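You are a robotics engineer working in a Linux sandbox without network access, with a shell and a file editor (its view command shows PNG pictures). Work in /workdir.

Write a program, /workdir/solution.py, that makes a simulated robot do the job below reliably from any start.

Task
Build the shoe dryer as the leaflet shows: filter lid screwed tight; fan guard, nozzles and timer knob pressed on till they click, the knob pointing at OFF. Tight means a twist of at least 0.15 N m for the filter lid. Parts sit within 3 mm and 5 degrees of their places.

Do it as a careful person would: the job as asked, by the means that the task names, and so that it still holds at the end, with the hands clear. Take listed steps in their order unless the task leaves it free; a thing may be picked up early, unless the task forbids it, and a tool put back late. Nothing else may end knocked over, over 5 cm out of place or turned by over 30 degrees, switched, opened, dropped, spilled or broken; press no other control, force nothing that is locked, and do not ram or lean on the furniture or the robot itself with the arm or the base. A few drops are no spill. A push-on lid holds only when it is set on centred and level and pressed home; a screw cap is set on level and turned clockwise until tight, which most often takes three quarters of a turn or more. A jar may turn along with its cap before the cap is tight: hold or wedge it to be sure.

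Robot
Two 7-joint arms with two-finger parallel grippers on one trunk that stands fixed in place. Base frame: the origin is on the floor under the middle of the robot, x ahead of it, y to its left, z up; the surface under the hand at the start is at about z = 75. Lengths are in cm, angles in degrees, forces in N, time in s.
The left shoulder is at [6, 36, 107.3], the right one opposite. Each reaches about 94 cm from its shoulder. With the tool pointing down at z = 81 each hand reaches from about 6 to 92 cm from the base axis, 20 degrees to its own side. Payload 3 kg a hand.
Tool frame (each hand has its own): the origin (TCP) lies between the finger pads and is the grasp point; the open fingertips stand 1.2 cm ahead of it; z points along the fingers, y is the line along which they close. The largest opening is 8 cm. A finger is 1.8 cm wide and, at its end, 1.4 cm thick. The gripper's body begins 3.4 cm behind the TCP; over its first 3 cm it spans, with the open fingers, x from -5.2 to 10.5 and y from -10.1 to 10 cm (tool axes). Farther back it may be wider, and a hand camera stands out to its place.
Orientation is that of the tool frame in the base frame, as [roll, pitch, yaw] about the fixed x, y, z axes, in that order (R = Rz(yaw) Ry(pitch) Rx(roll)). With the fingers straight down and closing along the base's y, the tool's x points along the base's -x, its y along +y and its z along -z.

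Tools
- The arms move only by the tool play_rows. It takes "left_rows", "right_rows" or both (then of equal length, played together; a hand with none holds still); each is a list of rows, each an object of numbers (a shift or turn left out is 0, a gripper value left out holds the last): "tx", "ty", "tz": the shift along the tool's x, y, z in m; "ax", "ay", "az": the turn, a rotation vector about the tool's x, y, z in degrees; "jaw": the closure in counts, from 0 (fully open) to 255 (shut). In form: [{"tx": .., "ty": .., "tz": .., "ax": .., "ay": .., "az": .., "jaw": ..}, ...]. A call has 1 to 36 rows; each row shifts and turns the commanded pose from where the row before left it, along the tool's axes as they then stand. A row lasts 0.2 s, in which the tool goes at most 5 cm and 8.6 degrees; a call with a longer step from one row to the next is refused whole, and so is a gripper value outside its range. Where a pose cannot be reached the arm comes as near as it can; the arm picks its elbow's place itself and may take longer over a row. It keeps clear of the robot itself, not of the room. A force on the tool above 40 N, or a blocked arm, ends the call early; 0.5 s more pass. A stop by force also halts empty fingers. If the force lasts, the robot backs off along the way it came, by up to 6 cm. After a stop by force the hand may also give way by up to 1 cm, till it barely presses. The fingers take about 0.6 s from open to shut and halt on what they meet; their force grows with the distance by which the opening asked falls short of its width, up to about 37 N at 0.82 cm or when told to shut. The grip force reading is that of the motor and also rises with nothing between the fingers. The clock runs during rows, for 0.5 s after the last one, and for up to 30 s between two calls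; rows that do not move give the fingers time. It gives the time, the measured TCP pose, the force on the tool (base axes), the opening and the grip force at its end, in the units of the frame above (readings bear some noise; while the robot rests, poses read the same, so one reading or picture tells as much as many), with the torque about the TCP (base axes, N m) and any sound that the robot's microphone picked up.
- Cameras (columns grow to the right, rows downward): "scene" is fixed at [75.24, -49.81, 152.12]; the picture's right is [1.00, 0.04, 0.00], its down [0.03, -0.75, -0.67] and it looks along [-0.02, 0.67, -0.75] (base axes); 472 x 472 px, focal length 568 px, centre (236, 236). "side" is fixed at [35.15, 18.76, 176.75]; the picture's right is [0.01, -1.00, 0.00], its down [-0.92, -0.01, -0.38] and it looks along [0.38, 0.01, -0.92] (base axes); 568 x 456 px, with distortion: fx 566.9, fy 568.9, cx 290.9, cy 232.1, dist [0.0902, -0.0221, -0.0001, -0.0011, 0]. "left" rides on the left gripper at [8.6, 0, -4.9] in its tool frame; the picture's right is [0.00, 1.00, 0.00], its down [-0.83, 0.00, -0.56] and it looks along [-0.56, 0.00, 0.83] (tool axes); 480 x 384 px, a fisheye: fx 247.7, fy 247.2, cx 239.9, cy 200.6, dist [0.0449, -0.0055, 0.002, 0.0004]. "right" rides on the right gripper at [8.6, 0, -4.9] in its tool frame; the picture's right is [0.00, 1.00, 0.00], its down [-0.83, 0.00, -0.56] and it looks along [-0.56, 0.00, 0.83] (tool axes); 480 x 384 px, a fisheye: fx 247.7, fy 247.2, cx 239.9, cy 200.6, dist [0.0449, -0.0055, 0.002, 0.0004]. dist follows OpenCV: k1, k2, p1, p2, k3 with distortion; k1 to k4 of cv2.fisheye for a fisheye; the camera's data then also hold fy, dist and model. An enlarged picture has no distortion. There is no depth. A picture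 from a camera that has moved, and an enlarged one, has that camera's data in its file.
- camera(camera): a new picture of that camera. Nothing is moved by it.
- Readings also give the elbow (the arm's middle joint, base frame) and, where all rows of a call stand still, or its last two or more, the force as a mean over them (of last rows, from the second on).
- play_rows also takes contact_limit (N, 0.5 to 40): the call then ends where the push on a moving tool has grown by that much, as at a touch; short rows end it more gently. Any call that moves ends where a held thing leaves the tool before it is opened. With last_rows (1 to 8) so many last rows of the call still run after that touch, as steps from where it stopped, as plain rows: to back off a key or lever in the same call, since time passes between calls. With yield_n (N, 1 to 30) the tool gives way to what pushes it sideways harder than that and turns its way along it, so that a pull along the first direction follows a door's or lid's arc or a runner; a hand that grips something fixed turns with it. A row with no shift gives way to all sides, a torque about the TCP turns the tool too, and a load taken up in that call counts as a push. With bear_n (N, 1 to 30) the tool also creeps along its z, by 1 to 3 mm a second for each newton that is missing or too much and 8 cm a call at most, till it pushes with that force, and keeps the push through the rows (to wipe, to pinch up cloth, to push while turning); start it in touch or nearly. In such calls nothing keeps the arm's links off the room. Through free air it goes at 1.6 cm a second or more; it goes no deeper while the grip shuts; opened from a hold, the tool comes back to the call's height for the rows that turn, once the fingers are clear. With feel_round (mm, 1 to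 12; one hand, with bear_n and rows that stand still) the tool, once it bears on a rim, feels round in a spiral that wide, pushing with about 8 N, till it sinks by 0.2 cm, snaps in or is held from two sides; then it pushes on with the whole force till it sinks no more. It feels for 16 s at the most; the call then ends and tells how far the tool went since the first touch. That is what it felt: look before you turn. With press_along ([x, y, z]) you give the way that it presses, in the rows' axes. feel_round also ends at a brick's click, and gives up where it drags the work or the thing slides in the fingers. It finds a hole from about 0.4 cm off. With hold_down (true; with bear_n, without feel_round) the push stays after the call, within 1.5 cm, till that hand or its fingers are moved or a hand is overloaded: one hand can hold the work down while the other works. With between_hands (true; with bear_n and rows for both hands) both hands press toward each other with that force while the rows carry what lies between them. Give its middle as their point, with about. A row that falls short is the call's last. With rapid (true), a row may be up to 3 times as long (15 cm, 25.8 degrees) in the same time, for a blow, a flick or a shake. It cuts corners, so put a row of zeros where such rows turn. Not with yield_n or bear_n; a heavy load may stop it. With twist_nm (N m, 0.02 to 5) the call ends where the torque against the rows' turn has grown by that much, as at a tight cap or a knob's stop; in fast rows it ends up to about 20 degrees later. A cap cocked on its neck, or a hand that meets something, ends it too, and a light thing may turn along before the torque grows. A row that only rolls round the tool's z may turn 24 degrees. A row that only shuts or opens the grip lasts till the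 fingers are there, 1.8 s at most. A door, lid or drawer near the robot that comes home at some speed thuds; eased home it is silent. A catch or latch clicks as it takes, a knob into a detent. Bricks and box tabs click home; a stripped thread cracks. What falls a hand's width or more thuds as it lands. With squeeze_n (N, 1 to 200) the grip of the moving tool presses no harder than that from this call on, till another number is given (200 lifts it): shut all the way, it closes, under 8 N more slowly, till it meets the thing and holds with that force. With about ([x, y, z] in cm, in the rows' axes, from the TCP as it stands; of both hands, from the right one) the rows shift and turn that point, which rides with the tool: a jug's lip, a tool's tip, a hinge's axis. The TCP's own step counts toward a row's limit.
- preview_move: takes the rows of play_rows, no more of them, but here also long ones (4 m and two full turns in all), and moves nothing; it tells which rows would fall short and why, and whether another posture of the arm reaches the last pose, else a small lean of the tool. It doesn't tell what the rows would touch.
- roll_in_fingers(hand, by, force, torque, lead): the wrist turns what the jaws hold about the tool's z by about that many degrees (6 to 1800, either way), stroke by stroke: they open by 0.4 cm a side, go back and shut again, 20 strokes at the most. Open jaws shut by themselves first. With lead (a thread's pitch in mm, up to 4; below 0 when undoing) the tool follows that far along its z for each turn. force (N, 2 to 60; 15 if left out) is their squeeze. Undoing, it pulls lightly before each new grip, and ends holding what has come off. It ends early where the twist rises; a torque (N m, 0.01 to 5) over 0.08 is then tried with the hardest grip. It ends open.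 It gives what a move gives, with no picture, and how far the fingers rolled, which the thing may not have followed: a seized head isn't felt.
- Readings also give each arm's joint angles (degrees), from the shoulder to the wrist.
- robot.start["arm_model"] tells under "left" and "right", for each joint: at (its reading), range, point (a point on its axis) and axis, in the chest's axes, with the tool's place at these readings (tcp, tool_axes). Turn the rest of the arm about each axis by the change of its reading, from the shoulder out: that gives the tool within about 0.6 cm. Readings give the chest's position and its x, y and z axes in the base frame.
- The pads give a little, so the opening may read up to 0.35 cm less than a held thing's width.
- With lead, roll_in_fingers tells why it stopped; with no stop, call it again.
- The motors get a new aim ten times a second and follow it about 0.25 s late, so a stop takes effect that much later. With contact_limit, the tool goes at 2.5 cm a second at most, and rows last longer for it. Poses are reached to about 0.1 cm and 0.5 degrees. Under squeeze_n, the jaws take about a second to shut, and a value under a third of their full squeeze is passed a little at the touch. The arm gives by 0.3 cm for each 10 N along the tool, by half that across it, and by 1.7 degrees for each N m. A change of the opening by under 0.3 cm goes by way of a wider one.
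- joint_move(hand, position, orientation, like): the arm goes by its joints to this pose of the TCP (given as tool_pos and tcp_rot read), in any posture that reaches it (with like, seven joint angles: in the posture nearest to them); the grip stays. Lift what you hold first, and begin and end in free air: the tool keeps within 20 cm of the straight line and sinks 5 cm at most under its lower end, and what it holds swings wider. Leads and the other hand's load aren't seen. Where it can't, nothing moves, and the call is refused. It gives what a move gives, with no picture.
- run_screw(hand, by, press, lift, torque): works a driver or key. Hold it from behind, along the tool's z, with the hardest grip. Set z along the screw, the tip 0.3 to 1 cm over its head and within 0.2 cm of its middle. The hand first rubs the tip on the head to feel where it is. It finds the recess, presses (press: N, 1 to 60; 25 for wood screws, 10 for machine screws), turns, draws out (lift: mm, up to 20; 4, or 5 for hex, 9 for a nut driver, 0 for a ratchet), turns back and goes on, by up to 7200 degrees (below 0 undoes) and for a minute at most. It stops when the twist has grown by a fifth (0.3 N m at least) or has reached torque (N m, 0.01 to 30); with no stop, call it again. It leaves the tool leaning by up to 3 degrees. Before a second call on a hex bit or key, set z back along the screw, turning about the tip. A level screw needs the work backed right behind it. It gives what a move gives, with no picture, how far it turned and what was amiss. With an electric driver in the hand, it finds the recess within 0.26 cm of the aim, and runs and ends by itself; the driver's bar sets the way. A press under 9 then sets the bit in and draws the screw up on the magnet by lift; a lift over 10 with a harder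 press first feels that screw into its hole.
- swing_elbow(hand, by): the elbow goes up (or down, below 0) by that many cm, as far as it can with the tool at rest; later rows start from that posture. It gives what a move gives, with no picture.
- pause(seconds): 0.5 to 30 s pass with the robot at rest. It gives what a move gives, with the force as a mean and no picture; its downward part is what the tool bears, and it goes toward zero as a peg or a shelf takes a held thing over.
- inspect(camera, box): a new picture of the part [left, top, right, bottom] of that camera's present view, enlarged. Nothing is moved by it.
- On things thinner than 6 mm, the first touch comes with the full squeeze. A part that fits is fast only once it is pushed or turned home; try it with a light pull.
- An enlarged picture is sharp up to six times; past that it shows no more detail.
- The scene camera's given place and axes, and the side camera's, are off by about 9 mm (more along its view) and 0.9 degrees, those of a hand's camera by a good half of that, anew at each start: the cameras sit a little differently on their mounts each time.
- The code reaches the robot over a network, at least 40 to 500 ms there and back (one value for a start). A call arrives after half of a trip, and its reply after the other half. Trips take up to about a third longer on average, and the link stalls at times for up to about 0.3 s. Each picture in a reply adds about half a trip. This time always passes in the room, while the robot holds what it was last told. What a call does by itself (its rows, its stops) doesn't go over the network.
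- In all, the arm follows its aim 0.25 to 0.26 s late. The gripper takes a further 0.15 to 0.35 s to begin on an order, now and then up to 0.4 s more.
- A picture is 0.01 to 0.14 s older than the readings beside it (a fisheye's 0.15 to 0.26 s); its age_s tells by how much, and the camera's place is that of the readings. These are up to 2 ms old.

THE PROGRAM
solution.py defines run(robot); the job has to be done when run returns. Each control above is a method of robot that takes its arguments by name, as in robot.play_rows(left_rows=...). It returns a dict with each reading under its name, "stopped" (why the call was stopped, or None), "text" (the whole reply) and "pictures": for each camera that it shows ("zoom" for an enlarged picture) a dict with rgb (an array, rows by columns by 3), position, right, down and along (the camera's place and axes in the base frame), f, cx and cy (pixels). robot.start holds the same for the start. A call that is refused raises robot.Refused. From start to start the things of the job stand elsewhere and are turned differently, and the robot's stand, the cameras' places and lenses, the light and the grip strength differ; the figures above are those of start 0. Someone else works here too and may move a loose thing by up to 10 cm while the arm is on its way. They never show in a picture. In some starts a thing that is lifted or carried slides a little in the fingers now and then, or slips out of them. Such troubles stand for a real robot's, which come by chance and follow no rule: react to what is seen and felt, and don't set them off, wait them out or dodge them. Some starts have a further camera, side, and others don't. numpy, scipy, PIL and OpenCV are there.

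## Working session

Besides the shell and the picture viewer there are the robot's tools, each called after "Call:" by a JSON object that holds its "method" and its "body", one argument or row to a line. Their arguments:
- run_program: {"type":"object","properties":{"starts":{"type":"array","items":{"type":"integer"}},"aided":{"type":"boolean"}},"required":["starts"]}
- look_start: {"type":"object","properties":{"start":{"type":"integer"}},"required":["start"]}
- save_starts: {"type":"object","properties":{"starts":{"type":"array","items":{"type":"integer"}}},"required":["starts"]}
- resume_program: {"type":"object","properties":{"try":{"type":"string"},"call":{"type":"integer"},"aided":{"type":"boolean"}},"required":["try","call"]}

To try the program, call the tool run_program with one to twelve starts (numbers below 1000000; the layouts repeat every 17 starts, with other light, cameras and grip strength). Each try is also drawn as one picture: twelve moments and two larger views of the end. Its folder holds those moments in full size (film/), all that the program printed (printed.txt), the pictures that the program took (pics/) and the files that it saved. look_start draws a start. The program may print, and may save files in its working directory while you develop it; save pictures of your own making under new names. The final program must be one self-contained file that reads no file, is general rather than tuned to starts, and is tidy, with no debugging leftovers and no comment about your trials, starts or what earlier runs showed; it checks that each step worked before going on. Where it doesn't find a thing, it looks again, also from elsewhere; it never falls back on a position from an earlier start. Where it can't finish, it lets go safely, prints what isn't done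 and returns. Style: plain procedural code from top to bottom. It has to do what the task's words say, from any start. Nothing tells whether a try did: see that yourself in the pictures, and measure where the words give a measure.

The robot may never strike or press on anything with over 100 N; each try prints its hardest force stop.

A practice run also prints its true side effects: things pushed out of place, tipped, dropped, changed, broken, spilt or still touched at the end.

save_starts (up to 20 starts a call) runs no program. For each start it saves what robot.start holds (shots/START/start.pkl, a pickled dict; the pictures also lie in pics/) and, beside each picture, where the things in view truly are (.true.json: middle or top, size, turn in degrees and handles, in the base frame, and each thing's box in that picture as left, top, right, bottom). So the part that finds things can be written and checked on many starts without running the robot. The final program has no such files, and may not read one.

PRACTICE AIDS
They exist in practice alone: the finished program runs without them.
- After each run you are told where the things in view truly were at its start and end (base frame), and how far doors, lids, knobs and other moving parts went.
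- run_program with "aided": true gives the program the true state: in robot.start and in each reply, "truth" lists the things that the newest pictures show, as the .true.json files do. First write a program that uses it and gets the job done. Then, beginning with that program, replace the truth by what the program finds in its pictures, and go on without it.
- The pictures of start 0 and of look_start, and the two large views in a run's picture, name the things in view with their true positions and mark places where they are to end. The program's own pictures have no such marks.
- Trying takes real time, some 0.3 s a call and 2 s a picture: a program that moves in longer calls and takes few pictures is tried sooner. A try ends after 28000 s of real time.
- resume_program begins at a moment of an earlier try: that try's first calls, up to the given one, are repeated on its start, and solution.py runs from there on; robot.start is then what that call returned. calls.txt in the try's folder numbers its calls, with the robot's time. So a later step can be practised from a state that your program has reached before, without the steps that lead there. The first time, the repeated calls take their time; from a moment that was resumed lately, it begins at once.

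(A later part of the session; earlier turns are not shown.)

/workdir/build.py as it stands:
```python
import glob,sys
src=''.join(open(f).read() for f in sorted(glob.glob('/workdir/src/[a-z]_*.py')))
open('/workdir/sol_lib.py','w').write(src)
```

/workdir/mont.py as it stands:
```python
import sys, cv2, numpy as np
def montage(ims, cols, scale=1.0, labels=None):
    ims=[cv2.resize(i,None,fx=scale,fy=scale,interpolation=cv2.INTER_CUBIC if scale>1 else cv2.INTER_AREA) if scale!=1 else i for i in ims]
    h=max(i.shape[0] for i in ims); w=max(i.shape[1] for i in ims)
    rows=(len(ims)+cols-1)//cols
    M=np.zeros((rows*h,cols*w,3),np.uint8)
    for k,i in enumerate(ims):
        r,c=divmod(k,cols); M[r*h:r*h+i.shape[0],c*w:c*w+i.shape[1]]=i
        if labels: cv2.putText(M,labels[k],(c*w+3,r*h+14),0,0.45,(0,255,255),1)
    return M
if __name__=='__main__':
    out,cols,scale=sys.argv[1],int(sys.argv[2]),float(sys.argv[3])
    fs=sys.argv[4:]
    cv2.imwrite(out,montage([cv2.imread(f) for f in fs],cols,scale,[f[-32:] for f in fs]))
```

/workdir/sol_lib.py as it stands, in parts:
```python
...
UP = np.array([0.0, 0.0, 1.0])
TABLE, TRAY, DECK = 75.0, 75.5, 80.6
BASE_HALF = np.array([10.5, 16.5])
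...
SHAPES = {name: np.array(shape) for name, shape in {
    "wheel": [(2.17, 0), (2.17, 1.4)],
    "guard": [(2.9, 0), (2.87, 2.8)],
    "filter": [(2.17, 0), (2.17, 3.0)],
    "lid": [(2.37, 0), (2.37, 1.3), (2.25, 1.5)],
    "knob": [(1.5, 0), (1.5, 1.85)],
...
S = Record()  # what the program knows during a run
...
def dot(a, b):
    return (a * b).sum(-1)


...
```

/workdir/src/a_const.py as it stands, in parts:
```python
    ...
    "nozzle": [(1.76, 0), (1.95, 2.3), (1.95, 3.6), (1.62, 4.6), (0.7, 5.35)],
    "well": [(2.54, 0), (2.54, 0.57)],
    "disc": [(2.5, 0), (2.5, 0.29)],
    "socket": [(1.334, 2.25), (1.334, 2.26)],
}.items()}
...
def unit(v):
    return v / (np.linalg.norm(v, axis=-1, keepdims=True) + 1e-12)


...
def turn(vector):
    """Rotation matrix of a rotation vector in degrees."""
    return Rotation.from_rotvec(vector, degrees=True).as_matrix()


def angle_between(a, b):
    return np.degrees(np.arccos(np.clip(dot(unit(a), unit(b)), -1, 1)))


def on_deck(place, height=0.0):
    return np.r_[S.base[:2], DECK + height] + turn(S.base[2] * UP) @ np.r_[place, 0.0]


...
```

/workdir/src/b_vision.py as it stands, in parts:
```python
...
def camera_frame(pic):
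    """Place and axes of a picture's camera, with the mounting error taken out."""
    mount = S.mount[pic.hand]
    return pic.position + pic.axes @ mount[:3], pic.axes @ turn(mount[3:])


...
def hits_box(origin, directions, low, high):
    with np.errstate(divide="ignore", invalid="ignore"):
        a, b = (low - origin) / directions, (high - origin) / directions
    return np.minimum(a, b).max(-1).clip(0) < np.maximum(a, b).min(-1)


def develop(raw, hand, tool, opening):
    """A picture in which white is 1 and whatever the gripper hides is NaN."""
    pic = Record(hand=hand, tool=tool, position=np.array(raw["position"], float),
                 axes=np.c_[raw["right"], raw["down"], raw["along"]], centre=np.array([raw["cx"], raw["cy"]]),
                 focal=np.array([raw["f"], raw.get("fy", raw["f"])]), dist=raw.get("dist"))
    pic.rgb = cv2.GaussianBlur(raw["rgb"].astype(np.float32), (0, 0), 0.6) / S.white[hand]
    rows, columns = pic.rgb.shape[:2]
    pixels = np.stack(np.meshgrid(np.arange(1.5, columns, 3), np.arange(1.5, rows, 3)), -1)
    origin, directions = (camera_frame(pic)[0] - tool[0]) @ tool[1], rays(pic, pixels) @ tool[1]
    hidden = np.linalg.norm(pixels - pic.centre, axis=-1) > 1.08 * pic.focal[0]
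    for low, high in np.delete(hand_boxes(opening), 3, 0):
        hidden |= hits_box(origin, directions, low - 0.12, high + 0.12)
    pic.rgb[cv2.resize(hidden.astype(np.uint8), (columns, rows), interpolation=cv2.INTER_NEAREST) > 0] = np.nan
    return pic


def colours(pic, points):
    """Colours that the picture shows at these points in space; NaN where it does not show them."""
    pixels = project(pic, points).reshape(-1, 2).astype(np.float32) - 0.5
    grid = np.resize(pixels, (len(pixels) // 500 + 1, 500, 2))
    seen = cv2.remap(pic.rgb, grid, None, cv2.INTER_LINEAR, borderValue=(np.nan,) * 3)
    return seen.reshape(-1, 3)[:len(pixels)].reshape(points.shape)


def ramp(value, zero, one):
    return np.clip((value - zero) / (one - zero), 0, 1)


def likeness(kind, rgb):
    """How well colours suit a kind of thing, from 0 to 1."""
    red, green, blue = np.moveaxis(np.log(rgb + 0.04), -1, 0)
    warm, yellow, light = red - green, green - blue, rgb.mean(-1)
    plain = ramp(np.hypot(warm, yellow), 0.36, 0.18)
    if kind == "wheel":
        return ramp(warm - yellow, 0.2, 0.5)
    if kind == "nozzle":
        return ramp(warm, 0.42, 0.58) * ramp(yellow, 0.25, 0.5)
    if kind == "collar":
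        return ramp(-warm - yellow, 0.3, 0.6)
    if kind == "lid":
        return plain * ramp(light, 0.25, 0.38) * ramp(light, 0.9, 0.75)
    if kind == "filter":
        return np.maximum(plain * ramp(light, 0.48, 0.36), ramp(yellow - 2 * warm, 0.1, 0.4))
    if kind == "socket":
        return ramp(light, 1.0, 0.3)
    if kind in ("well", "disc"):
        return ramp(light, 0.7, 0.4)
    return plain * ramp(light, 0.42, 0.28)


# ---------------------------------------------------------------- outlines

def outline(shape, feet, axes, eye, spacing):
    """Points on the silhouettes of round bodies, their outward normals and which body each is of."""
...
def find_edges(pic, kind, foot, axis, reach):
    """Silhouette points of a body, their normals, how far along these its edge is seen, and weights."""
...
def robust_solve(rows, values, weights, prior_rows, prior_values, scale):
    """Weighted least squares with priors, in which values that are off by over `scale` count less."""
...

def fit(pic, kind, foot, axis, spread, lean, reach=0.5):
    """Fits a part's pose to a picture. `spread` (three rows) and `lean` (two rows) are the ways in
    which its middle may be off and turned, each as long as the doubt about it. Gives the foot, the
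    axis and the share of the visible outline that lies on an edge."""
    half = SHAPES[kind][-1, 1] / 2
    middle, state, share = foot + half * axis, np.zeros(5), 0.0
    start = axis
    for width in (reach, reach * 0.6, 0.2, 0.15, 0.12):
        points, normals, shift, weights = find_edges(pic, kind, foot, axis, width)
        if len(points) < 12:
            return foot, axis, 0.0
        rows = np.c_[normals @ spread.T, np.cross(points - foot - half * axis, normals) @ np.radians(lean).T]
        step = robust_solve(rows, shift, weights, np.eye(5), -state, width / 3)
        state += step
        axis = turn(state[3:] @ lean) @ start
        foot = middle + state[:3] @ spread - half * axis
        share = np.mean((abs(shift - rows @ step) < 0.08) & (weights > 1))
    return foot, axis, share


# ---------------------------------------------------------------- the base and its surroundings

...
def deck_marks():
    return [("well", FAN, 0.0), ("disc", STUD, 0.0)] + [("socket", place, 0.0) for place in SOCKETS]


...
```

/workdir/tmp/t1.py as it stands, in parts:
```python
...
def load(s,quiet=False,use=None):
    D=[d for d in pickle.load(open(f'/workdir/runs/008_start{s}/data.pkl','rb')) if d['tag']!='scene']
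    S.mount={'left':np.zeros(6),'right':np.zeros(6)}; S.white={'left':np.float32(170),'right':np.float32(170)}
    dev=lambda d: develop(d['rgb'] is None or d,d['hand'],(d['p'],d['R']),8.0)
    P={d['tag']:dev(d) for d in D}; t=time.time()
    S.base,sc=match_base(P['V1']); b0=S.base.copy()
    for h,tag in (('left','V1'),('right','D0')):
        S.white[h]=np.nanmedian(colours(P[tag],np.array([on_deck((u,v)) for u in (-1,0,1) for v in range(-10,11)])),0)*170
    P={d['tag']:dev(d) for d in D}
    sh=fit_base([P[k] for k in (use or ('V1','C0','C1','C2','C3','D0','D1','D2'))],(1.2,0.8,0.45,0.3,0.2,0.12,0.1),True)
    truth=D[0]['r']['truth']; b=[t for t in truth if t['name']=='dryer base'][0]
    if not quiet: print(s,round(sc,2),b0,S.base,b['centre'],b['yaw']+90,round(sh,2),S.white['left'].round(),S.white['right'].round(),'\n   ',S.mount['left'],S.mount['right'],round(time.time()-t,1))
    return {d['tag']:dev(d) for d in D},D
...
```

View /workdir/tmp/a.png

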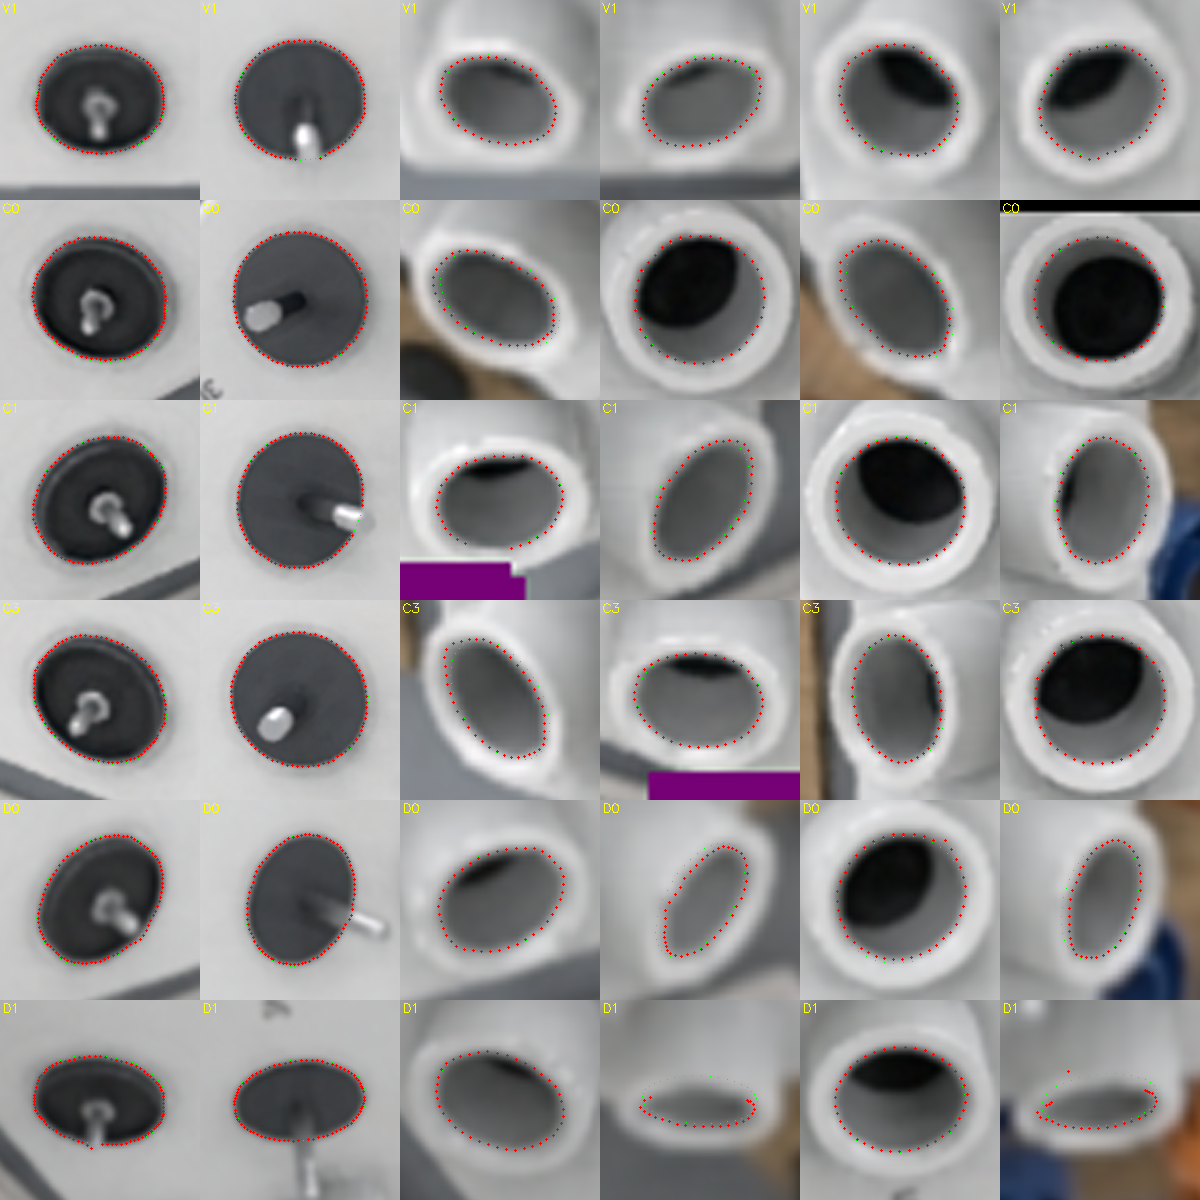

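```bash
cd /workdir; cat > tmp/t3.py <<'E'
from t1 import *
R=[];V=[];W=[];meta=[]
names='sr sz su sv dr dz du dv wr wz wu'.split(); nd=len(names); ss=(1,3,4,6,8,10,11,15)
for si,s in enumerate(ss):
    P,D=load(s,True); B=turn(S.base[2]*UP)
    for tag,pic in P.items():
        eye,axes=camera_frame(pic)
        for kind,pl,h in deck_marks():
            foot=on_deck(pl,h); ang=angle_between(eye-foot,UP)
            X,N,sh,w=find_edges(pic,kind,foot,UP,0.15)
            if len(X)==0: continue
            rad=unit((X-foot)*[1,1,0]); near=rad@unit((eye-foot)*[1,1,0])
            rows=np.zeros((len(X),nd+15*8)); o=nd+15*si
            rows[:,o:o+3]=np.c_[N[:,:2],np.radians(np.cross(X-on_deck((0,0)),N)[:,2])]
            f=o+(3 if pic.hand=='left' else 9); rows[:,f:f+6]=-np.c_[N@axes,np.radians(np.cross(X-eye,N)@axes)]
            top=(X[:,2]>DECK+.1)*N[:,2]
            if kind=='socket': rows[:,0:4]=np.c_[dot(N,rad),N[:,2],N@B[:,0]*np.sign(pl[0]),N@B[:,1]*np.sign(pl[1])]
            if kind=='disc': rows[:,4:8]=np.c_[dot(N,rad),top,N@B[:,0],N@B[:,1]]
            if kind=='well': rows[:,8:11]=np.c_[dot(N,rad),top,N@B[:,0]]
            use=~((kind=='socket')&(ang>38)&(near>-0.2))&(ang<62)
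            R.append(rows);V.append(sh);W.append(w*use);meta.append(np.c_[np.full(len(X),['well','disc','socket'].index(kind)),np.full(len(X),ang),near,w,np.full(len(X),np.linalg.norm(eye-foot))])
R=np.vstack(R);V=np.concatenate(V);W=np.concatenate(W);M=np.vstack(meta)
x=robust_solve(R,V,W,np.eye(R.shape[1])*0.3,np.zeros(R.shape[1]),0.04)
print(dict(zip(names,x[:nd].round(3)))); print(x[nd:].reshape(8,15))
r=V-R@x
for k in range(3):
    for a in range(0,70,10):
        m=(M[:,0]==k)&(M[:,1]>=a)&(M[:,1]<a+10)&(M[:,3]>1)
        if m.sum()>20: print(k,a,m.sum(),[round(float(np.median(r[m&q])),3) for q in (M[:,2]>.6,abs(M[:,2])<.4,M[:,2]<-.6)],round(np.median(abs(r[m])),3))
E
cd tmp; python3 t3.py
```

```text
{'sr': np.float64(-0.015), 'sz': np.float64(0.06), 'su': np.float64(-0.002), 'sv': np.float64(-0.005), 'dr': np.float64(-0.022), 'dz': np.float64(-0.002), 'du': np.float64(0.022), 'dv': np.float64(0.009), 'wr': np.float64(-0.041), 'wz': np.float64(-0.016), 'wu': np.float64(0.01)}
[[ 0.004 -0.004 -0.102  0.052  0.03  -0.002 -0.003 -0.147  0.09   0.015  0.105  0.051  0.186 -0.03   0.047]
 [ 0.002  0.    -0.186  0.067  0.012 -0.022 -0.04  -0.185  0.151  0.061  0.04   0.062  0.058 -0.123  0.087]
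 [ 0.002 -0.007 -0.079  0.024  0.028 -0.001  0.011 -0.083  0.073  0.04   0.089  0.064  0.159 -0.074  0.025]
 [-0.009 -0.003  0.026  0.047  0.014 -0.017 -0.015 -0.113 -0.04   0.05   0.075  0.026  0.116 -0.089 -0.048]
 [-0.003  0.002 -0.084  0.044  0.016 -0.009 -0.012 -0.108  0.066  0.012  0.112  0.067  0.191 -0.012  0.049]
 [-0.006 -0.004  0.053  0.022  0.027 -0.014  0.01  -0.034 -0.069  0.028  0.079  0.036  0.131 -0.046 -0.055]
 [-0.005 -0.004 -0.107  0.037  0.022 -0.008 -0.012 -0.103  0.1    0.02   0.098  0.035  0.185 -0.044  0.067]
 [ 0.004 -0.006 -0.097  0.035  0.024  0.005 -0.008 -0.092  0.071  0.039  0.085  0.013  0.126 -0.071  0.034]]
0 20 170 [-0.004, -0.018, -0.017] 0.022
0 30 2975 [0.005, 0.008, -0.001] 0.013
0 40 1184 [-0.004, -0.003, -0.001] 0.016
0 50 2410 [-0.02, -0.008, 0.008] 0.018
1 10 1040 [0.0, 0.006, 0.008] 0.011
1 20 1153 [0.0, 0.002, 0.017] 0.015
1 30 994 [0.0, 0.005, 0.004] 0.012
1 40 1269 [-0.001, -0.009, -0.007] 0.013
1 50 1733 [-0.012, -0.008, -0.009] 0.014
2 0 311 [0.0, -0.027, -0.014] 0.015
2 10 1151 [0.0, -0.001, 0.005] 0.012
2 20 1166 [-0.005, 0.011, 0.005] 0.013
2 30 2163 [-0.009, 0.021, -0.002] 0.018
2 40 3889 [-0.028, 0.006, 0.002] 0.023
2 50 2248 [-0.068, -0.02, -0.015] 0.038
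2 60 1100 [-0.115, -0.066, -0.058] 0.071
```

```bash
cd /workdir; sed -i 's/"socket": \[(1.334, 2.25), (1.334, 2.26)\]/"socket": [(1.4, 2.4), (1.33, 2.28)]/; s/"well": \[(2.54, 0), (2.54, 0.57)\]/"well": [(2.5, 0), (2.5, 0.57)]/; s/"disc": \[(2.5, 0), (2.5, 0.29)\]/"disc": [(2.48, 0), (2.48, 0.29)]/' src/a_const.py; python3 build.py; cd tmp; sed -i "s/names='sr sz su sv dr dz du dv wr wz wu'/names='sr sz su sv dr dz du dv wr wz wu sr2 sz2'/; s/if kind=='socket': rows\[:,0:4\]=np.c_\[dot(N,rad),N\[:,2\],/lo=X[:,2]<DECK+2.39\n            if kind=='socket': rows[:,11:13]=np.c_[dot(N,rad)*~lo,N[:,2]*~lo]\n            if kind=='socket': rows[:,0:4]=np.c_[dot(N,rad)*lo,N[:,2]*lo,/; s/use=~((kind=='socket')&(ang>38)&(near>-0.2))&(ang<62)/use=ang<62/" t3.py; python3 t3.py
```

```text
{'sr': np.float64(-0.008), 'sz': np.float64(0.042), 'su': np.float64(-0.002), 'sv': np.float64(-0.001), 'dr': np.float64(-0.001), 'dz': np.float64(-0.002), 'du': np.float64(0.026), 'dv': np.float64(0.012), 'wr': np.float64(-0.0), 'wz': np.float64(-0.017), 'wu': np.float64(0.016), 'sr2': np.float64(0.006), 'sz2': np.float64(0.063)}
[[-0.007 -0.005 -0.082  0.019  0.019 -0.014  0.008 -0.069  0.088  0.041  0.066  0.011  0.12  -0.087  0.052]
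 [-0.01  -0.004 -0.133  0.043  0.006 -0.025 -0.012 -0.133  0.123  0.067  0.045  0.02   0.082 -0.142  0.076]
 [-0.006 -0.004 -0.065  0.009  0.017 -0.015  0.006 -0.041  0.074  0.06   0.072  0.016  0.125 -0.126  0.051]
 [-0.015 -0.002  0.056  0.016  0.013 -0.023  0.009 -0.031 -0.049  0.027  0.078 -0.002  0.13  -0.048 -0.033]
 [-0.007 -0.006 -0.035  0.013  0.017 -0.02   0.003 -0.043  0.032  0.029  0.085 -0.003  0.139 -0.056  0.031]
 [-0.013 -0.001  0.019  0.027  0.013 -0.022  0.007 -0.056 -0.018  0.026  0.054  0.012  0.091 -0.045 -0.003]
 [-0.015 -0.004 -0.032  0.012  0.019 -0.013  0.029 -0.042  0.053  0.022  0.054  0.018  0.101 -0.047  0.033]
 [-0.012 -0.007 -0.022  0.005  0.01  -0.01   0.006 -0.016  0.026  0.048  0.082 -0.005  0.144 -0.093  0.004]]
0 20 168 [-0.002, -0.012, -0.018] 0.021
0 30 2940 [0.005, 0.007, -0.0] 0.013
0 40 1171 [-0.003, -0.003, 0.001] 0.016
0 50 2383 [-0.018, -0.008, 0.007] 0.018
1 10 1027 [-0.001, 0.005, 0.007] 0.011
1 20 1142 [0.0, 0.003, 0.016] 0.014
1 30 983 [0.0, 0.006, 0.005] 0.012
1 40 1257 [-0.001, -0.008, -0.007] 0.013
1 50 1707 [-0.013, -0.008, -0.011] 0.014
2 0 311 [-0.001, -0.03, -0.019] 0.017
2 10 1149 [-0.003, -0.003, 0.006] 0.012
2 20 1166 [-0.007, 0.01, 0.005] 0.014
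2 30 2180 [-0.003, 0.018, -0.001] 0.015
2 40 3979 [0.005, 0.005, 0.002] 0.019
2 50 2318 [-0.005, -0.019, -0.016] 0.025
2 60 1292 [-0.04, -0.054, -0.066] 0.052
```

```bash
cd /workdir; sed -i 's/"socket": \[(1.4, 2.4), (1.33, 2.28)\]/"socket": [(1.41, 2.45), (1.32, 2.32)]/; s/(2.5, 0.57)/(2.5, 0.55)/' src/a_const.py
python3 - <<'E'
s=open('/workdir/src/b_vision.py').read()
s=s.replace('''    pic.rgb = cv2.GaussianBlur(raw["rgb"].astype(np.float32), (0, 0), 0.6) / S.white[hand]
''','''    pic.rgb = cv2.GaussianBlur(raw["rgb"].astype(np.float32), (0, 0), 0.6)
''')
s=s.replace('''cv2.INTER_NEAREST) > 0] = np.nan
    return pic
''','''cv2.INTER_NEAREST) > 0] = np.nan
    if S.base is not None:
        deck = colours(pic, np.array([on_deck((u, v)) for u in range(-8, 9, 2) for v in range(-14, 15, 2)]))
        deck = deck[np.isfinite(deck[:, 0])]
        if len(deck) > 40:
            S.white[hand] = np.percentile(deck, 70, axis=0)
    pic.rgb /= S.white[hand]
    return pic
''')
open('/workdir/src/b_vision.py','w').write(s)
s=open('/workdir/tmp/t1.py').read()
s=s.replace("S.mount={","S.base=None; S.mount={")
a=s.index("    for h,tag in (('left','V1')"); b=s.index("    P={d['tag']:dev(d) for d in D}\n    sh=")
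s=s[:a]+s[b:]
open('/workdir/tmp/t1.py','w').write(s)
E
python3 build.py; cd tmp; python3 t1.py | grep -v white; cat > t4.py <<'E'
from t1 import *
from dbg import *
ims=[]
for s,t in ((3,'L'),(8,'R'),(11,'R')):
    P,D=load(s,True); p=P[t]; rgb=np.nan_to_num(p.rgb)
    ims.append((rgb*190).clip(0,255).astype(np.uint8)[...,::-1].copy())
    for ks in (('collar','nozzle','wheel'),('lid','guard','filter')):
        ims.append((np.dstack([likeness(k,rgb) for k in ks])*255).astype(np.uint8))
cv2.imwrite('/workdir/tmp/a.png',montage(ims,3))
E
python3 t4.py
```

```text
1 0.76 [74.724 19.734 -2.   ] [74.902 20.044 -2.659] [74.8, 20.0, 80.0] -3.0 0.95 [149. 149. 141.] [129. 131. 124.] 
    [ 0.469 -0.044  0.111  0.081 -0.407  0.376] [ 0.579  0.225  0.921 -0.016  0.162 -0.18 ] 1.1
    fewer [ 0.017 -0.013 -0.012 -0.027  0.024  0.011  0.026  0.022 -0.003  0.004 -0.002  0.008 -0.02  -0.02  -0.016]
3 0.8 [69.4   21.979  2.   ] [69.937 21.701  2.572] [70.0, 21.7, 80.0] 2.0 0.95 [138. 141. 144.] [140. 128. 120.] 
    [-0.245  0.108  0.011 -0.301 -0.011  0.074] [-0.261 -0.105  0.948 -0.235  0.141 -0.402] 1.0
    fewer [-0.002 -0.001 -0.027 -0.    -0.006 -0.    -0.019 -0.007  0.026  0.031 -0.002 -0.033 -0.013 -0.079 -0.004]
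4 0.75 [74.2 25.6  0. ] [74.475 25.764  0.35 ] [74.4, 25.7, 80.0] 0.0 0.96 [147. 154. 151.] [134. 140. 140.] 
    [-0.059  0.224 -0.123  0.206  0.461  0.098] [-0.133  0.338 -0.413  0.432  0.313  0.104] 1.2
    fewer [ 0.012  0.009  0.008  0.017  0.019  0.012  0.019 -0.003 -0.011  0.043  0.01  -0.    -0.001 -0.066 -0.035]
6 0.73 [ 73.203  19.965 -14.   ] [ 74.037  20.412 -13.037] [74.1, 20.4, 80.0] -13.0 0.95 [154. 156. 147.] [119. 118. 111.] 
    [ 0.1   -0.081  1.022 -0.556  0.22   0.061] [ 0.081  0.348 -0.364 -0.09   0.241  0.49 ] 1.2
    fewer [-0.033  0.009  0.01   0.017 -0.035 -0.023 -0.011 -0.023 -0.012  0.01  -0.032 -0.012 -0.02   0.006 -0.009]
8 0.75 [77.2 21.1  0. ] [77.491 21.401  0.345] [77.5, 21.4, 80.0] 0.0 0.94 [137. 147. 148.] [136. 142. 139.] 
    [ 0.181  0.068 -0.87   0.113 -0.029  0.148] [ 0.272  0.172  0.577  0.039  0.38  -0.602] 1.1
    fewer [ 0.061 -0.028 -0.017 -0.024  0.037  0.042 -0.014  0.     0.012  0.029  0.057  0.01   0.015 -0.117 -0.044]
10 0.75 [64.9 25.   0. ] [64.824 24.665  0.141] [64.8, 24.7, 80.0] 0.0 0.96 [174. 172. 164.] [157. 157. 149.] 
    [-0.459 -0.412  0.576 -0.006  0.085 -0.283] [ 0.413 -0.299  0.012  0.077  0.011 -0.207] 1.2
    fewer [ 0.02   0.01  -0.068  0.025  0.011  0.007 -0.002 -0.048  0.05   0.028 -0.005  0.022 -0.012 -0.043  0.064]
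11 0.74 [78.426 22.606 -2.   ] [78.743 22.652 -1.721] [78.8, 22.6, 80.0] -2.0 0.94 [166. 160. 151.] [147. 152. 152.] 
    [ 0.18  -0.102  0.252 -0.035 -0.226  0.077] [ 0.4    0.082  0.528 -0.435  0.276  0.183] 1.1
    fewer [ 0.024  0.006 -0.002  0.007  0.019  0.025 -0.007 -0.015 -0.013  0.048  0.013 -0.001 -0.009 -0.093 -0.016]
15 0.76 [73.896 20.988 12.   ] [74.291 22.09  11.189] [74.3, 22.1, 80.0] 11.0 0.95 [170. 171. 166.] [172. 175. 174.] 
    [ 0.809 -0.204  0.122 -0.277  0.267  0.271] [-0.104  0.362  0.446 -0.299  0.154 -0.047] 1.0
    fewer [ 0.057  0.039 -0.083  0.034  0.048  0.047  0.003 -0.016  0.092  0.022  0.042  0.07   0.031 -0.012  0.103]
```

View /workdir/tmp/a.png

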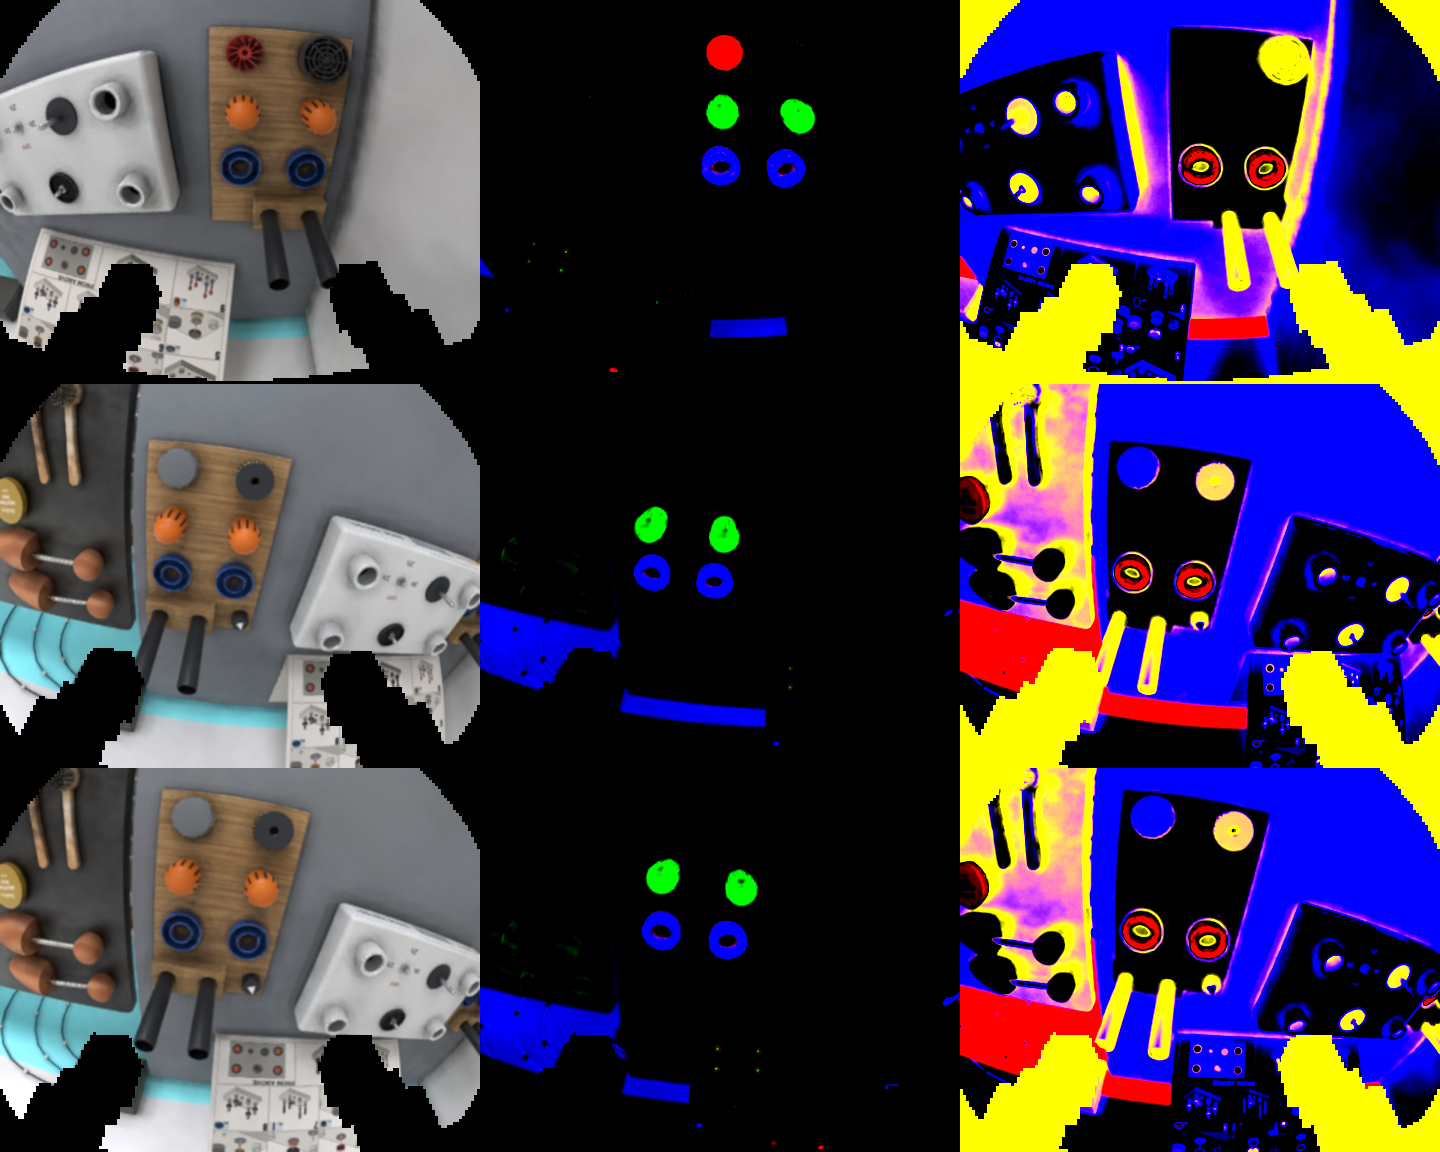

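```bash
cd /workdir/tmp; cat > t5.py <<'E'
from t1 import *
from dbg import *
NM={'fan wheel':'wheel','fan guard':'guard','air filter':'filter','air tube':'tube','drip collar':'collar','nozzle':'nozzle'}
def truth_parts(D):
    T={}
    for d in D:
        for t in d['r']['truth']:
            if t['name'] in NM: T[(t['name'],tuple(t['centre']))]=t
    out=[(NM[t['name']],np.r_[t['centre'][:2],t['foot_top_z'][0]]) for t in T.values()]
    f=[t for t in T.values() if t['name']=='air filter'][0]; Q=turn((f['yaw']+90)*UP); p=np.r_[f['centre'][:2],75.5]
    return out+[('lid',p+Q@[0,-9.2,0]),('knob',p+Q@[22.4,2,0])]
if __name__=='__main__':
  C={}
  for s in (1,3,4,6,8,10,11,15):
    P,D=load(s,True)
    for kind,p in truth_parts(D)+[('table',np.array([52,0,75.])),('table',np.array([55,35,75.]))]:
        pic=P['L' if p[1]>22 else 'R']
        if kind=='table': c=colours(pic,p+np.random.randn(20,3)*[1,1,0]); C.setdefault(kind,[]).append(np.nanmedian(c,0)[None]); continue
        X,N,_=outline(SHAPES[kind],p[None],UP[None],camera_frame(pic)[0],0.3)
        C.setdefault(kind,[]).append(colours(pic,X-0.35*N)); C.setdefault(kind+'_out',[]).append(colours(pic,X+0.35*N))
        if kind=='lid': print(s,np.nanmedian(C['lid'][-1],0),C.get('table',[0])[-1])
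  for k,v in C.items():
    v=np.vstack(v); v=v[np.isfinite(v[:,0])]; r,g,b=np.log(v+.04).T
    print(k.ljust(11),'light',np.percentile(v.mean(1),[3,25,50,75,97]).round(2),'warm',np.percentile(r-g,[3,50,97]).round(2),'yellow',np.percentile(g-b,[3,50,97]).round(2))
E
python3 t5.py
```

```text
1 [0.53  0.545 0.562] 0
3 [0.558 0.57  0.594] [[0.673 0.691 0.721]]
4 [0.525 0.541 0.566] [[0.62  0.644 0.683]]
6 [0.502 0.51  0.526] [[0.653 0.67  0.708]]
8 [0.562 0.576 0.6  ] [[0.643 0.664 0.698]]
10 [0.556 0.563 0.584] [[0.632 0.652 0.688]]
11 [0.557 0.566 0.589] [[0.953 0.955 0.954]]
15 [0.553 0.563 0.592] [[0.641 0.654 0.681]]
tube        light [0.03 0.18 0.21 0.25 0.5 ] warm [-0.11  0.01  0.23] yellow [-0.08 -0.01  0.36]
tube_out    light [0.31 0.4  0.46 0.52 0.81] warm [-0.09 -0.01  0.24] yellow [-0.05 -0.01  0.37]
collar      light [0.13 0.19 0.23 0.28 0.4 ] warm [-0.84 -0.34 -0.08] yellow [-0.72 -0.48 -0.3 ]
collar_out  light [0.25 0.33 0.39 0.44 0.51] warm [0.16 0.21 0.23] yellow [0.16 0.29 0.34]
wheel       light [0.08 0.17 0.22 0.27 0.35] warm [0.62 1.   1.28] yellow [0.02 0.11 0.27]
wheel_out   light [0.32 0.4  0.47 0.53 0.61] warm [0.21 0.24 0.28] yellow [0.3  0.33 0.36]
filter      light [0.26 0.27 0.3  0.31 0.54] warm [-0.04 -0.01  0.14] yellow [-0.06 -0.03  0.67]
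filter_out  light [0.31 0.39 0.48 0.53 0.59] warm [0.19 0.22 0.27] yellow [0.27 0.33 0.37]
nozzle      light [0.26 0.39 0.46 0.53 0.61] warm [0.53 0.61 0.66] yellow [0.54 0.71 0.9 ]
nozzle_out  light [0.29 0.37 0.4  0.45 0.54] warm [0.22 0.25 0.29] yellow [0.3  0.34 0.39]
guard       light [0.08 0.13 0.18 0.22 0.29] warm [-0.01  0.06  0.19] yellow [-0.04  0.06  0.19]
guard_out   light [0.23 0.3  0.37 0.4  0.46] warm [-0.04  0.22  0.3 ] yellow [-0.04  0.32  0.39]
lid         light [0.46 0.52 0.56 0.6  0.66] warm [-0.03 -0.02  0.01] yellow [-0.05 -0.04 -0.01]
lid_out     light [0.28 0.35 0.43 0.49 0.59] warm [0.19 0.22 0.26] yellow [0.27 0.31 0.36]
knob        light [0.12 0.16 0.24 0.27 0.67] warm [-0.02  0.06  0.17] yellow [-0.04  0.05  0.23]
knob_out    light [0.31 0.37 0.4  0.43 0.48] warm [-0.03  0.19  0.23] yellow [-0.04  0.27  0.34]
table       light [0.6  0.66 0.66 0.68 0.84] warm [-0.04 -0.03 -0.01] yellow [-0.06 -0.05 -0.01]
```

```bash
cd /workdir; python3 - <<'E'
s=open('/workdir/src/b_vision.py').read()
a=s.index('    plain = ramp('); b=s.index('# ---------------------------------------------------------------- outlines')
s=s[:a]+'''    plain = ramp(np.hypot(warm, yellow), 0.38, 0.22)
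    if kind == "wheel":
        return ramp(warm - yellow, 0.2, 0.5)
    if kind == "nozzle":
        return ramp(warm, 0.36, 0.54) * ramp(yellow, 0.25, 0.5)
    if kind == "collar":
        return ramp(-warm - yellow, 0.2, 0.5) * ramp(light, 0.7, 0.5)
    if kind == "lid":
        return plain * ramp(light, 0.25, 0.38) * ramp(light, 0.95, 0.72)
    if kind == "filter":
        return np.maximum(plain * ramp(light, 0.55, 0.34), ramp(yellow - 2 * abs(warm), 0.05, 0.3))
    if kind == "socket":
        return ramp(light, 1.0, 0.3)
    if kind in ("well", "disc"):
        return ramp(light, 0.7, 0.4)
    return plain * ramp(light, 0.5, 0.25)


'''+s[b:]
a=s.index('def fit(pic'); b=s.index('# ---------------------------------------------------------------- the base and its')
s=s[:a]+'''def fit(pics, kind, foot, axis, spread, lean, reach=0.5):
    """Fits a part's pose to pictures. `spread` (three rows) and `lean` (two rows) are the ways in
    which its middle may be off and turned, each as long as the doubt about it. Gives the foot, the
    axis and the share of the visible outline that lies on an edge."""
    half = SHAPES[kind][-1, 1] / 2
    middle, first_axis, state = foot + half * axis, axis, np.zeros(5)
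    for width in (reach, reach * 0.6, 0.2, 0.15, 0.12):
        edges = [find_edges(pic, kind, foot, axis, width) for pic in pics]
        points, normals, shift, weights = (np.concatenate(column) for column in zip(*edges))
        if len(points) < 12:
            return foot, axis, 0.0
        rows = np.c_[normals @ spread.T, np.cross(points - foot - half * axis, normals) @ np.radians(lean).T]
        step = robust_solve(rows, shift, weights, np.eye(5), -state, width / 3)
        state += step
        axis = turn(state[3:] @ lean) @ first_axis
        foot = middle + state[:3] @ spread - half * axis
    return foot, axis, np.mean((abs(shift - rows @ step) < 0.1) & (weights > 1))


def hidden_by_base(pic, points):
    eye, yaw = camera_frame(pic)[0], turn(S.base[2] * UP)
    corner = np.r_[BASE_HALF, 0.0]
    behind = hits_box((points - on_deck((0, 0))) @ yaw, (eye - points) @ yaw, -corner - (DECK - TABLE) * UP, corner)
    return behind & (points[:, 2] < DECK)


def rate(pics, kind, feet, axes):
    """How well the pictures bear out each of these poses of a part, from 0 to 1."""
    total, count = np.zeros(len(feet)), np.full(len(feet), 4.0)
    for pic in pics:
        points, normals, body = outline(SHAPES[kind], feet, axes, camera_frame(pic)[0], 0.8)
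        core, inner, outer = (colours(pic, points + way * normals) for way in (-0.7, -0.25, 0.25))
        value = (likeness(kind, inner) + likeness(kind, core)) / 2 * (1 - 0.5 * likeness(kind, outer))
        value *= ramp(np.linalg.norm(inner - outer, axis=1), 0.02, 0.14)
        seen = np.isfinite(value) & ~hidden_by_base(pic, points)
        total += np.bincount(body[seen], value[seen], len(feet))
        count += np.bincount(body[seen], minlength=len(feet))
    return total / count


def search(pics, kind, feet, axes, limit=8):
    """The best separate poses among these, as (rating, foot, axis)."""
    radius, height = SHAPES[kind][:, 0].max(), SHAPES[kind][-1, 1]
    side = unit(np.cross(axes, [0.6, 0.8, 0.0]))
    probes = np.stack([feet + height * 0.7 * axes + 0.7 * radius * way
                       for way in (side, -side, np.cross(axes, side), -np.cross(axes, side))])
    like = np.array([likeness(kind, colours(pic, probes)) for pic in pics])
    keep = np.nansum(like, (0, 1)) > 0.55 * np.isfinite(like).sum((0, 1)) + 0.5
    feet, axes, found = feet[keep], axes[keep], []
    rating = np.concatenate([[]] + [rate(pics, kind, feet[i:i + 3000], axes[i:i + 3000])
                                    for i in range(0, len(feet), 3000)])
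    middles = feet + height / 2 * axes
    while len(found) < limit and len(rating) and rating.max() > 0.15:
        best = rating.argmax()
        found.append((rating[best], feet[best], axes[best]))
        rating[np.linalg.norm(middles - middles[best], axis=1) < radius + 1] = 0
    return found


'''+s[b:]
open('/workdir/src/b_vision.py','w').write(s)
E
python3 build.py; cd tmp; cat > t6.py <<'E'
from t5 import *
for s in (1,3,4,6,8,10,11,15):
    P,D=load(s,True); T=truth_parts(D); t0=time.time(); out=[]
    for kind in ('wheel','guard','filter','lid','knob','tube','collar','nozzle'):
        res=[]
        for pics,y0,y1 in (([P['V1'],P['L']],20,72),([P['V1'],P['R']],-24,20)):
            g=np.stack(np.meshgrid(np.arange(42,95,.35),np.arange(y0,y1,.35),[75.4]),-1).reshape(-1,3)
            g=g[(abs((g-on_deck((0,0)))@turn(S.base[2]*UP))[:,:2]>BASE_HALF+1).any(1)]
            for r,f,a in search(pics,kind,g,np.tile(UP,(len(g),1)),4):
                f,a,sh=fit(pics,kind,f,a,np.diag([.5,.5,.4]),np.array([[1,0,0],[0,1,0.]]))
                r2=rate(pics,kind,f[None],a[None])[0]
                k,p=min(T,key=lambda t:np.linalg.norm(t[1]-f)); e=f-p
                res.append((k==kind and np.linalg.norm(e)<1,r2,sh,e,k if np.linalg.norm(e)<2 else str(f[:2].round())))
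        good=[x for x in res if x[0]]; bad=sorted([x for x in res if not x[0]],key=lambda x:-x[1])[:2]
        print(s,kind,len(good),' '.join(f'{x[1]:.2f}/{x[2]:.2f}' for x in good),'err',np.mean([x[3] for x in good],0).round(2),'| bad',' '.join(f'{x[1]:.2f}/{x[2]:.2f}{x[4]}' for x in bad))
    print(round(time.time()-t0,1),'s')
E
python3 t6.py
```

```text
1 wheel 1 0.80/0.73 err [ 0.11  0.06 -0.51] | bad 
1 guard 1 0.75/0.68 err [ 0.03  0.07 -0.04] | bad 0.27/0.11[ 82. -24.] 0.26/0.13[ 58. -25.]
1 filter 1 0.84/0.80 err [ 0.1   0.07 -0.1 ] | bad 0.42/0.38guard 0.39/0.20[ 90. -24.]
1 lid 1 0.61/0.55 err [ 0.03 -0.06 -0.33] | bad 0.32/0.23[65. 62.] 0.32/0.31[95. 38.]
1 knob 1 0.61/0.72 err [0.14 0.   0.04] | bad 0.45/0.55guard 0.44/0.30[ 93. -18.]
1 tube 4 0.69/0.61 0.66/0.56 0.67/0.54 0.61/0.52 err [ 0.25  0.02 -0.11] | bad 0.46/0.47tube 0.43/0.44[85. 59.]
1 collar 4 0.86/0.62 0.84/0.68 0.77/0.57 0.81/0.63 err [ 0.18  0.04 -0.14] | bad 
1 nozzle 4 0.91/0.64 0.87/0.65 0.89/0.78 0.84/0.83 err [0.08 0.02 0.03] | bad 0.17/0.16[ 69. -10.]
2.7 s
3 wheel 1 0.80/0.65 err [ 0.01  0.02 -0.54] | bad 
3 guard 1 0.69/0.56 err [-0.04 -0.04 -0.03] | bad 0.29/0.20[ 89. -24.] 0.28/0.19[86. 62.]
3 filter 1 0.75/0.61 err [-0.05 -0.05 -0.14] | bad 0.42/0.34guard 0.41/0.22[ 90. -24.]
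3 lid 1 0.61/0.58 err [-0.1  -0.09 -0.29] | bad 0.40/0.24[95. 27.] 0.35/0.21[ 87. -10.]
3 knob 1 0.63/0.72 err [ 0.08 -0.06 -0.07] | bad 0.42/0.42[ 85. -14.] 0.38/0.25guard
3 tube 4 0.67/0.61 0.62/0.62 0.68/0.54 0.66/0.62 err [ 0.05  0.01 -0.11] | bad 0.46/0.52[84. 61.] 0.40/0.27[86. 63.]
3 collar 4 0.81/0.61 0.84/0.62 0.82/0.45 0.79/0.47 err [ 0.05  0.08 -0.21] | bad 
3 nozzle 4 0.89/0.69 0.83/0.64 0.87/0.67 0.84/0.68 err [ 0.02 -0.05 -0.02] | bad 
2.3 s
4 wheel 1 0.84/0.64 err [ 0.03 -0.04 -0.24] | bad 
4 guard 1 0.70/0.61 err [ 0.01 -0.01 -0.06] | bad 0.39/0.25knob 0.28/0.22[ 56. -19.]
4 filter 1 0.82/0.79 err [ 0.07 -0.02 -0.06] | bad 0.49/0.38[ 86. -19.] 0.40/0.24knob
4 lid 1 0.69/0.77 err [-0.06 -0.05 -0.11] | bad 0.43/0.33[90. -4.] 0.38/0.33[ 87. -20.]
4 knob 1 0.62/0.74 err [ 0.12 -0.2  -0.02] | bad 0.42/0.33[89. -8.] 0.40/0.45guard
4 tube 4 0.69/0.64 0.64/0.68 0.67/0.69 0.66/0.71 err [ 0.07  0.06 -0.06] | bad 0.47/0.49[85. 66.] 0.47/0.50[85. 60.]
4 collar 4 0.86/0.63 0.87/0.61 0.82/0.55 0.79/0.55 err [ 0.08  0.05 -0.14] | bad 
4 nozzle 4 0.89/0.77 0.85/0.66 0.87/0.76 0.88/0.70 err [0.05 0.09 0.01] | bad 0.17/0.15[68. 59.]
2.3 s
6 wheel 1 0.82/0.68 err [-0.04  0.07 -0.58] | bad 
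6 guard 1 0.74/0.71 err [ 0.07  0.01 -0.06] | bad 0.26/0.13[ 82. -24.] 0.26/0.14[ 89. -24.]
6 filter 1 0.83/0.82 err [-0.   -0.01 -0.08] | bad 0.49/0.29[ 90. -24.] 0.41/0.42guard
6 lid 1 0.63/0.50 err [-0.06 -0.1  -0.21] | bad 0.31/0.28[89. 48.] 0.30/0.23[ 93. -15.]
6 knob 1 0.56/0.71 err [ 0.06 -0.15  0.01] | bad 0.41/0.25[ 93. -19.] 0.40/0.38guard
6 tube 4 0.66/0.62 0.65/0.56 0.63/0.63 0.54/0.57 err [ 0.1  -0.05 -0.1 ] | bad 0.41/0.47[85. 59.] 0.39/0.25[87. 62.]
6 collar 4 0.84/0.70 0.88/0.61 0.79/0.62 0.76/0.61 err [ 0.09 -0.04 -0.14] | bad 
6 nozzle 4 0.92/0.78 0.88/0.74 0.89/0.77 0.85/0.77 err [0.02 0.01 0.02] | bad 0.17/0.18[ 69. -11.]
2.8 s
8 wheel 1 0.86/0.66 err [ 0.01  0.11 -0.35] | bad 
8 guard 1 0.77/0.69 err [ 0.11  0.05 -0.02] | bad 0.27/0.19[ 91. -24.] 0.26/0.10[ 82. -24.]
8 filter 1 0.83/0.82 err [ 0.1   0.07 -0.11] | bad 0.44/0.51guard 0.41/0.26[ 90. -24.]
8 lid 1 0.62/0.63 err [ 0.12 -0.07 -0.32] | bad 0.31/0.20[92. 32.] 0.30/0.20[95. 45.]
8 knob 1 0.61/0.70 err [ 0.14  0.08 -0.02] | bad 0.43/0.22[ 95. -19.] 0.41/0.42guard
8 tube 4 0.68/0.60 0.67/0.54 0.66/0.70 0.59/0.68 err [ 0.16  0.05 -0.11] | bad 0.42/0.40[86. 58.] 0.36/0.47[ 90. -19.]
8 collar 4 0.84/0.65 0.88/0.58 0.79/0.53 0.76/0.65 err [ 0.1   0.08 -0.12] | bad 
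8 nozzle 4 0.88/0.79 0.87/0.72 0.87/0.69 0.84/0.78 err [ 0.06 -0.01  0.05] | bad 0.18/0.13[ 71. -13.]
2.6 s
10 wheel 1 0.80/0.59 err [ 0.04 -0.01 -0.59] | bad 
10 guard 1 0.58/0.47 err [ 0.02  0.14 -0.55] | bad 0.26/0.39[59. 65.] 0.25/0.15[ 73. -19.]
10 filter 1 0.80/0.73 err [ 0.01  0.02 -0.03] | bad 0.47/0.37[ 86. -19.] 0.42/0.49guard
10 lid 1 0.65/0.70 err [ 0.06  0.02 -0.14] | bad 0.49/0.33[94. 36.] 0.35/0.36[92. 51.]
10 knob 1 0.61/0.75 err [-0.01  0.15  0.08] | bad 0.41/0.32[94. -8.] 0.39/0.35guard
10 tube 4 0.61/0.46 0.62/0.49 0.66/0.59 0.68/0.56 err [ 0.16  0.03 -0.1 ] | bad 0.39/0.47[83. 63.] 0.35/0.23[ 93. -16.]
10 collar 4 0.85/0.67 0.80/0.57 0.80/0.58 0.75/0.45 err [ 0.04  0.01 -0.1 ] | bad 
10 nozzle 4 0.89/0.66 0.82/0.67 0.82/0.66 0.85/0.82 err [ 0.   -0.01  0.09] | bad 0.19/0.18[66. 58.]
2.6 s
11 wheel 1 0.78/0.68 err [ 0.    0.1  -0.55] | bad 
11 guard 1 0.68/0.54 err [ 0.02  0.06 -0.07] | bad 0.28/0.18[ 58. -25.] 0.26/0.13[ 82. -24.]
11 filter 1 0.86/0.82 err [ 0.11 -0.01 -0.15] | bad 0.44/0.36[ 89. -24.] 0.38/0.35guard
11 lid 1 0.61/0.61 err [ 0.   -0.08 -0.29] | bad 0.34/0.06[93. 20.] 0.29/0.15[ 79. -20.]
11 knob 1 0.54/0.68 err [ 0.07 -0.07  0.01] | bad 0.44/0.32[ 90. -17.] 0.43/0.35filter
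11 tube 6 0.67/0.57 0.61/0.48 0.64/0.56 0.59/0.65 0.54/0.52 0.58/0.44 err [ 0.01  0.04 -0.36] | bad 0.44/0.46[90. 61.] 0.43/0.26[91. 63.]
11 collar 4 0.81/0.47 0.81/0.60 0.79/0.42 0.72/0.50 err [ 0.06  0.06 -0.16] | bad 
11 nozzle 4 0.90/0.74 0.83/0.68 0.84/0.67 0.88/0.77 err [0.01 0.08 0.04] | bad 0.21/0.19nozzle 0.15/0.13[71. 54.]
2.6 s
15 wheel 1 0.82/0.65 err [ 0.   -0.02 -0.61] | bad 
15 guard 1 0.71/0.63 err [ 0.03 -0.02 -0.08] | bad 0.26/0.16[ 89. -24.] 0.25/0.11[ 82. -24.]
15 filter 1 0.83/0.72 err [ 0.02 -0.02 -0.06] | bad 0.48/0.29[ 90. -24.] 0.40/0.52guard
15 lid 1 0.57/0.55 err [-0.05 -0.13 -0.42] | bad 0.35/0.18[ 89. -10.] 0.34/0.24[94. 35.]
15 knob 1 0.63/0.66 err [ 0.11 -0.12 -0.03] | bad 0.44/0.35[ 88. -14.] 0.39/0.46guard
15 tube 4 0.68/0.61 0.62/0.43 0.69/0.62 0.63/0.62 err [ 0.11 -0.01 -0.08] | bad 0.47/0.48[88. 63.] 0.46/0.49tube
15 collar 4 0.81/0.66 0.82/0.55 0.82/0.47 0.76/0.52 err [ 0.1   0.04 -0.13] | bad 
15 nozzle 4 0.91/0.69 0.87/0.72 0.84/0.69 0.89/0.62 err [-0.01  0.02  0.04] | bad 
2.5 s
```

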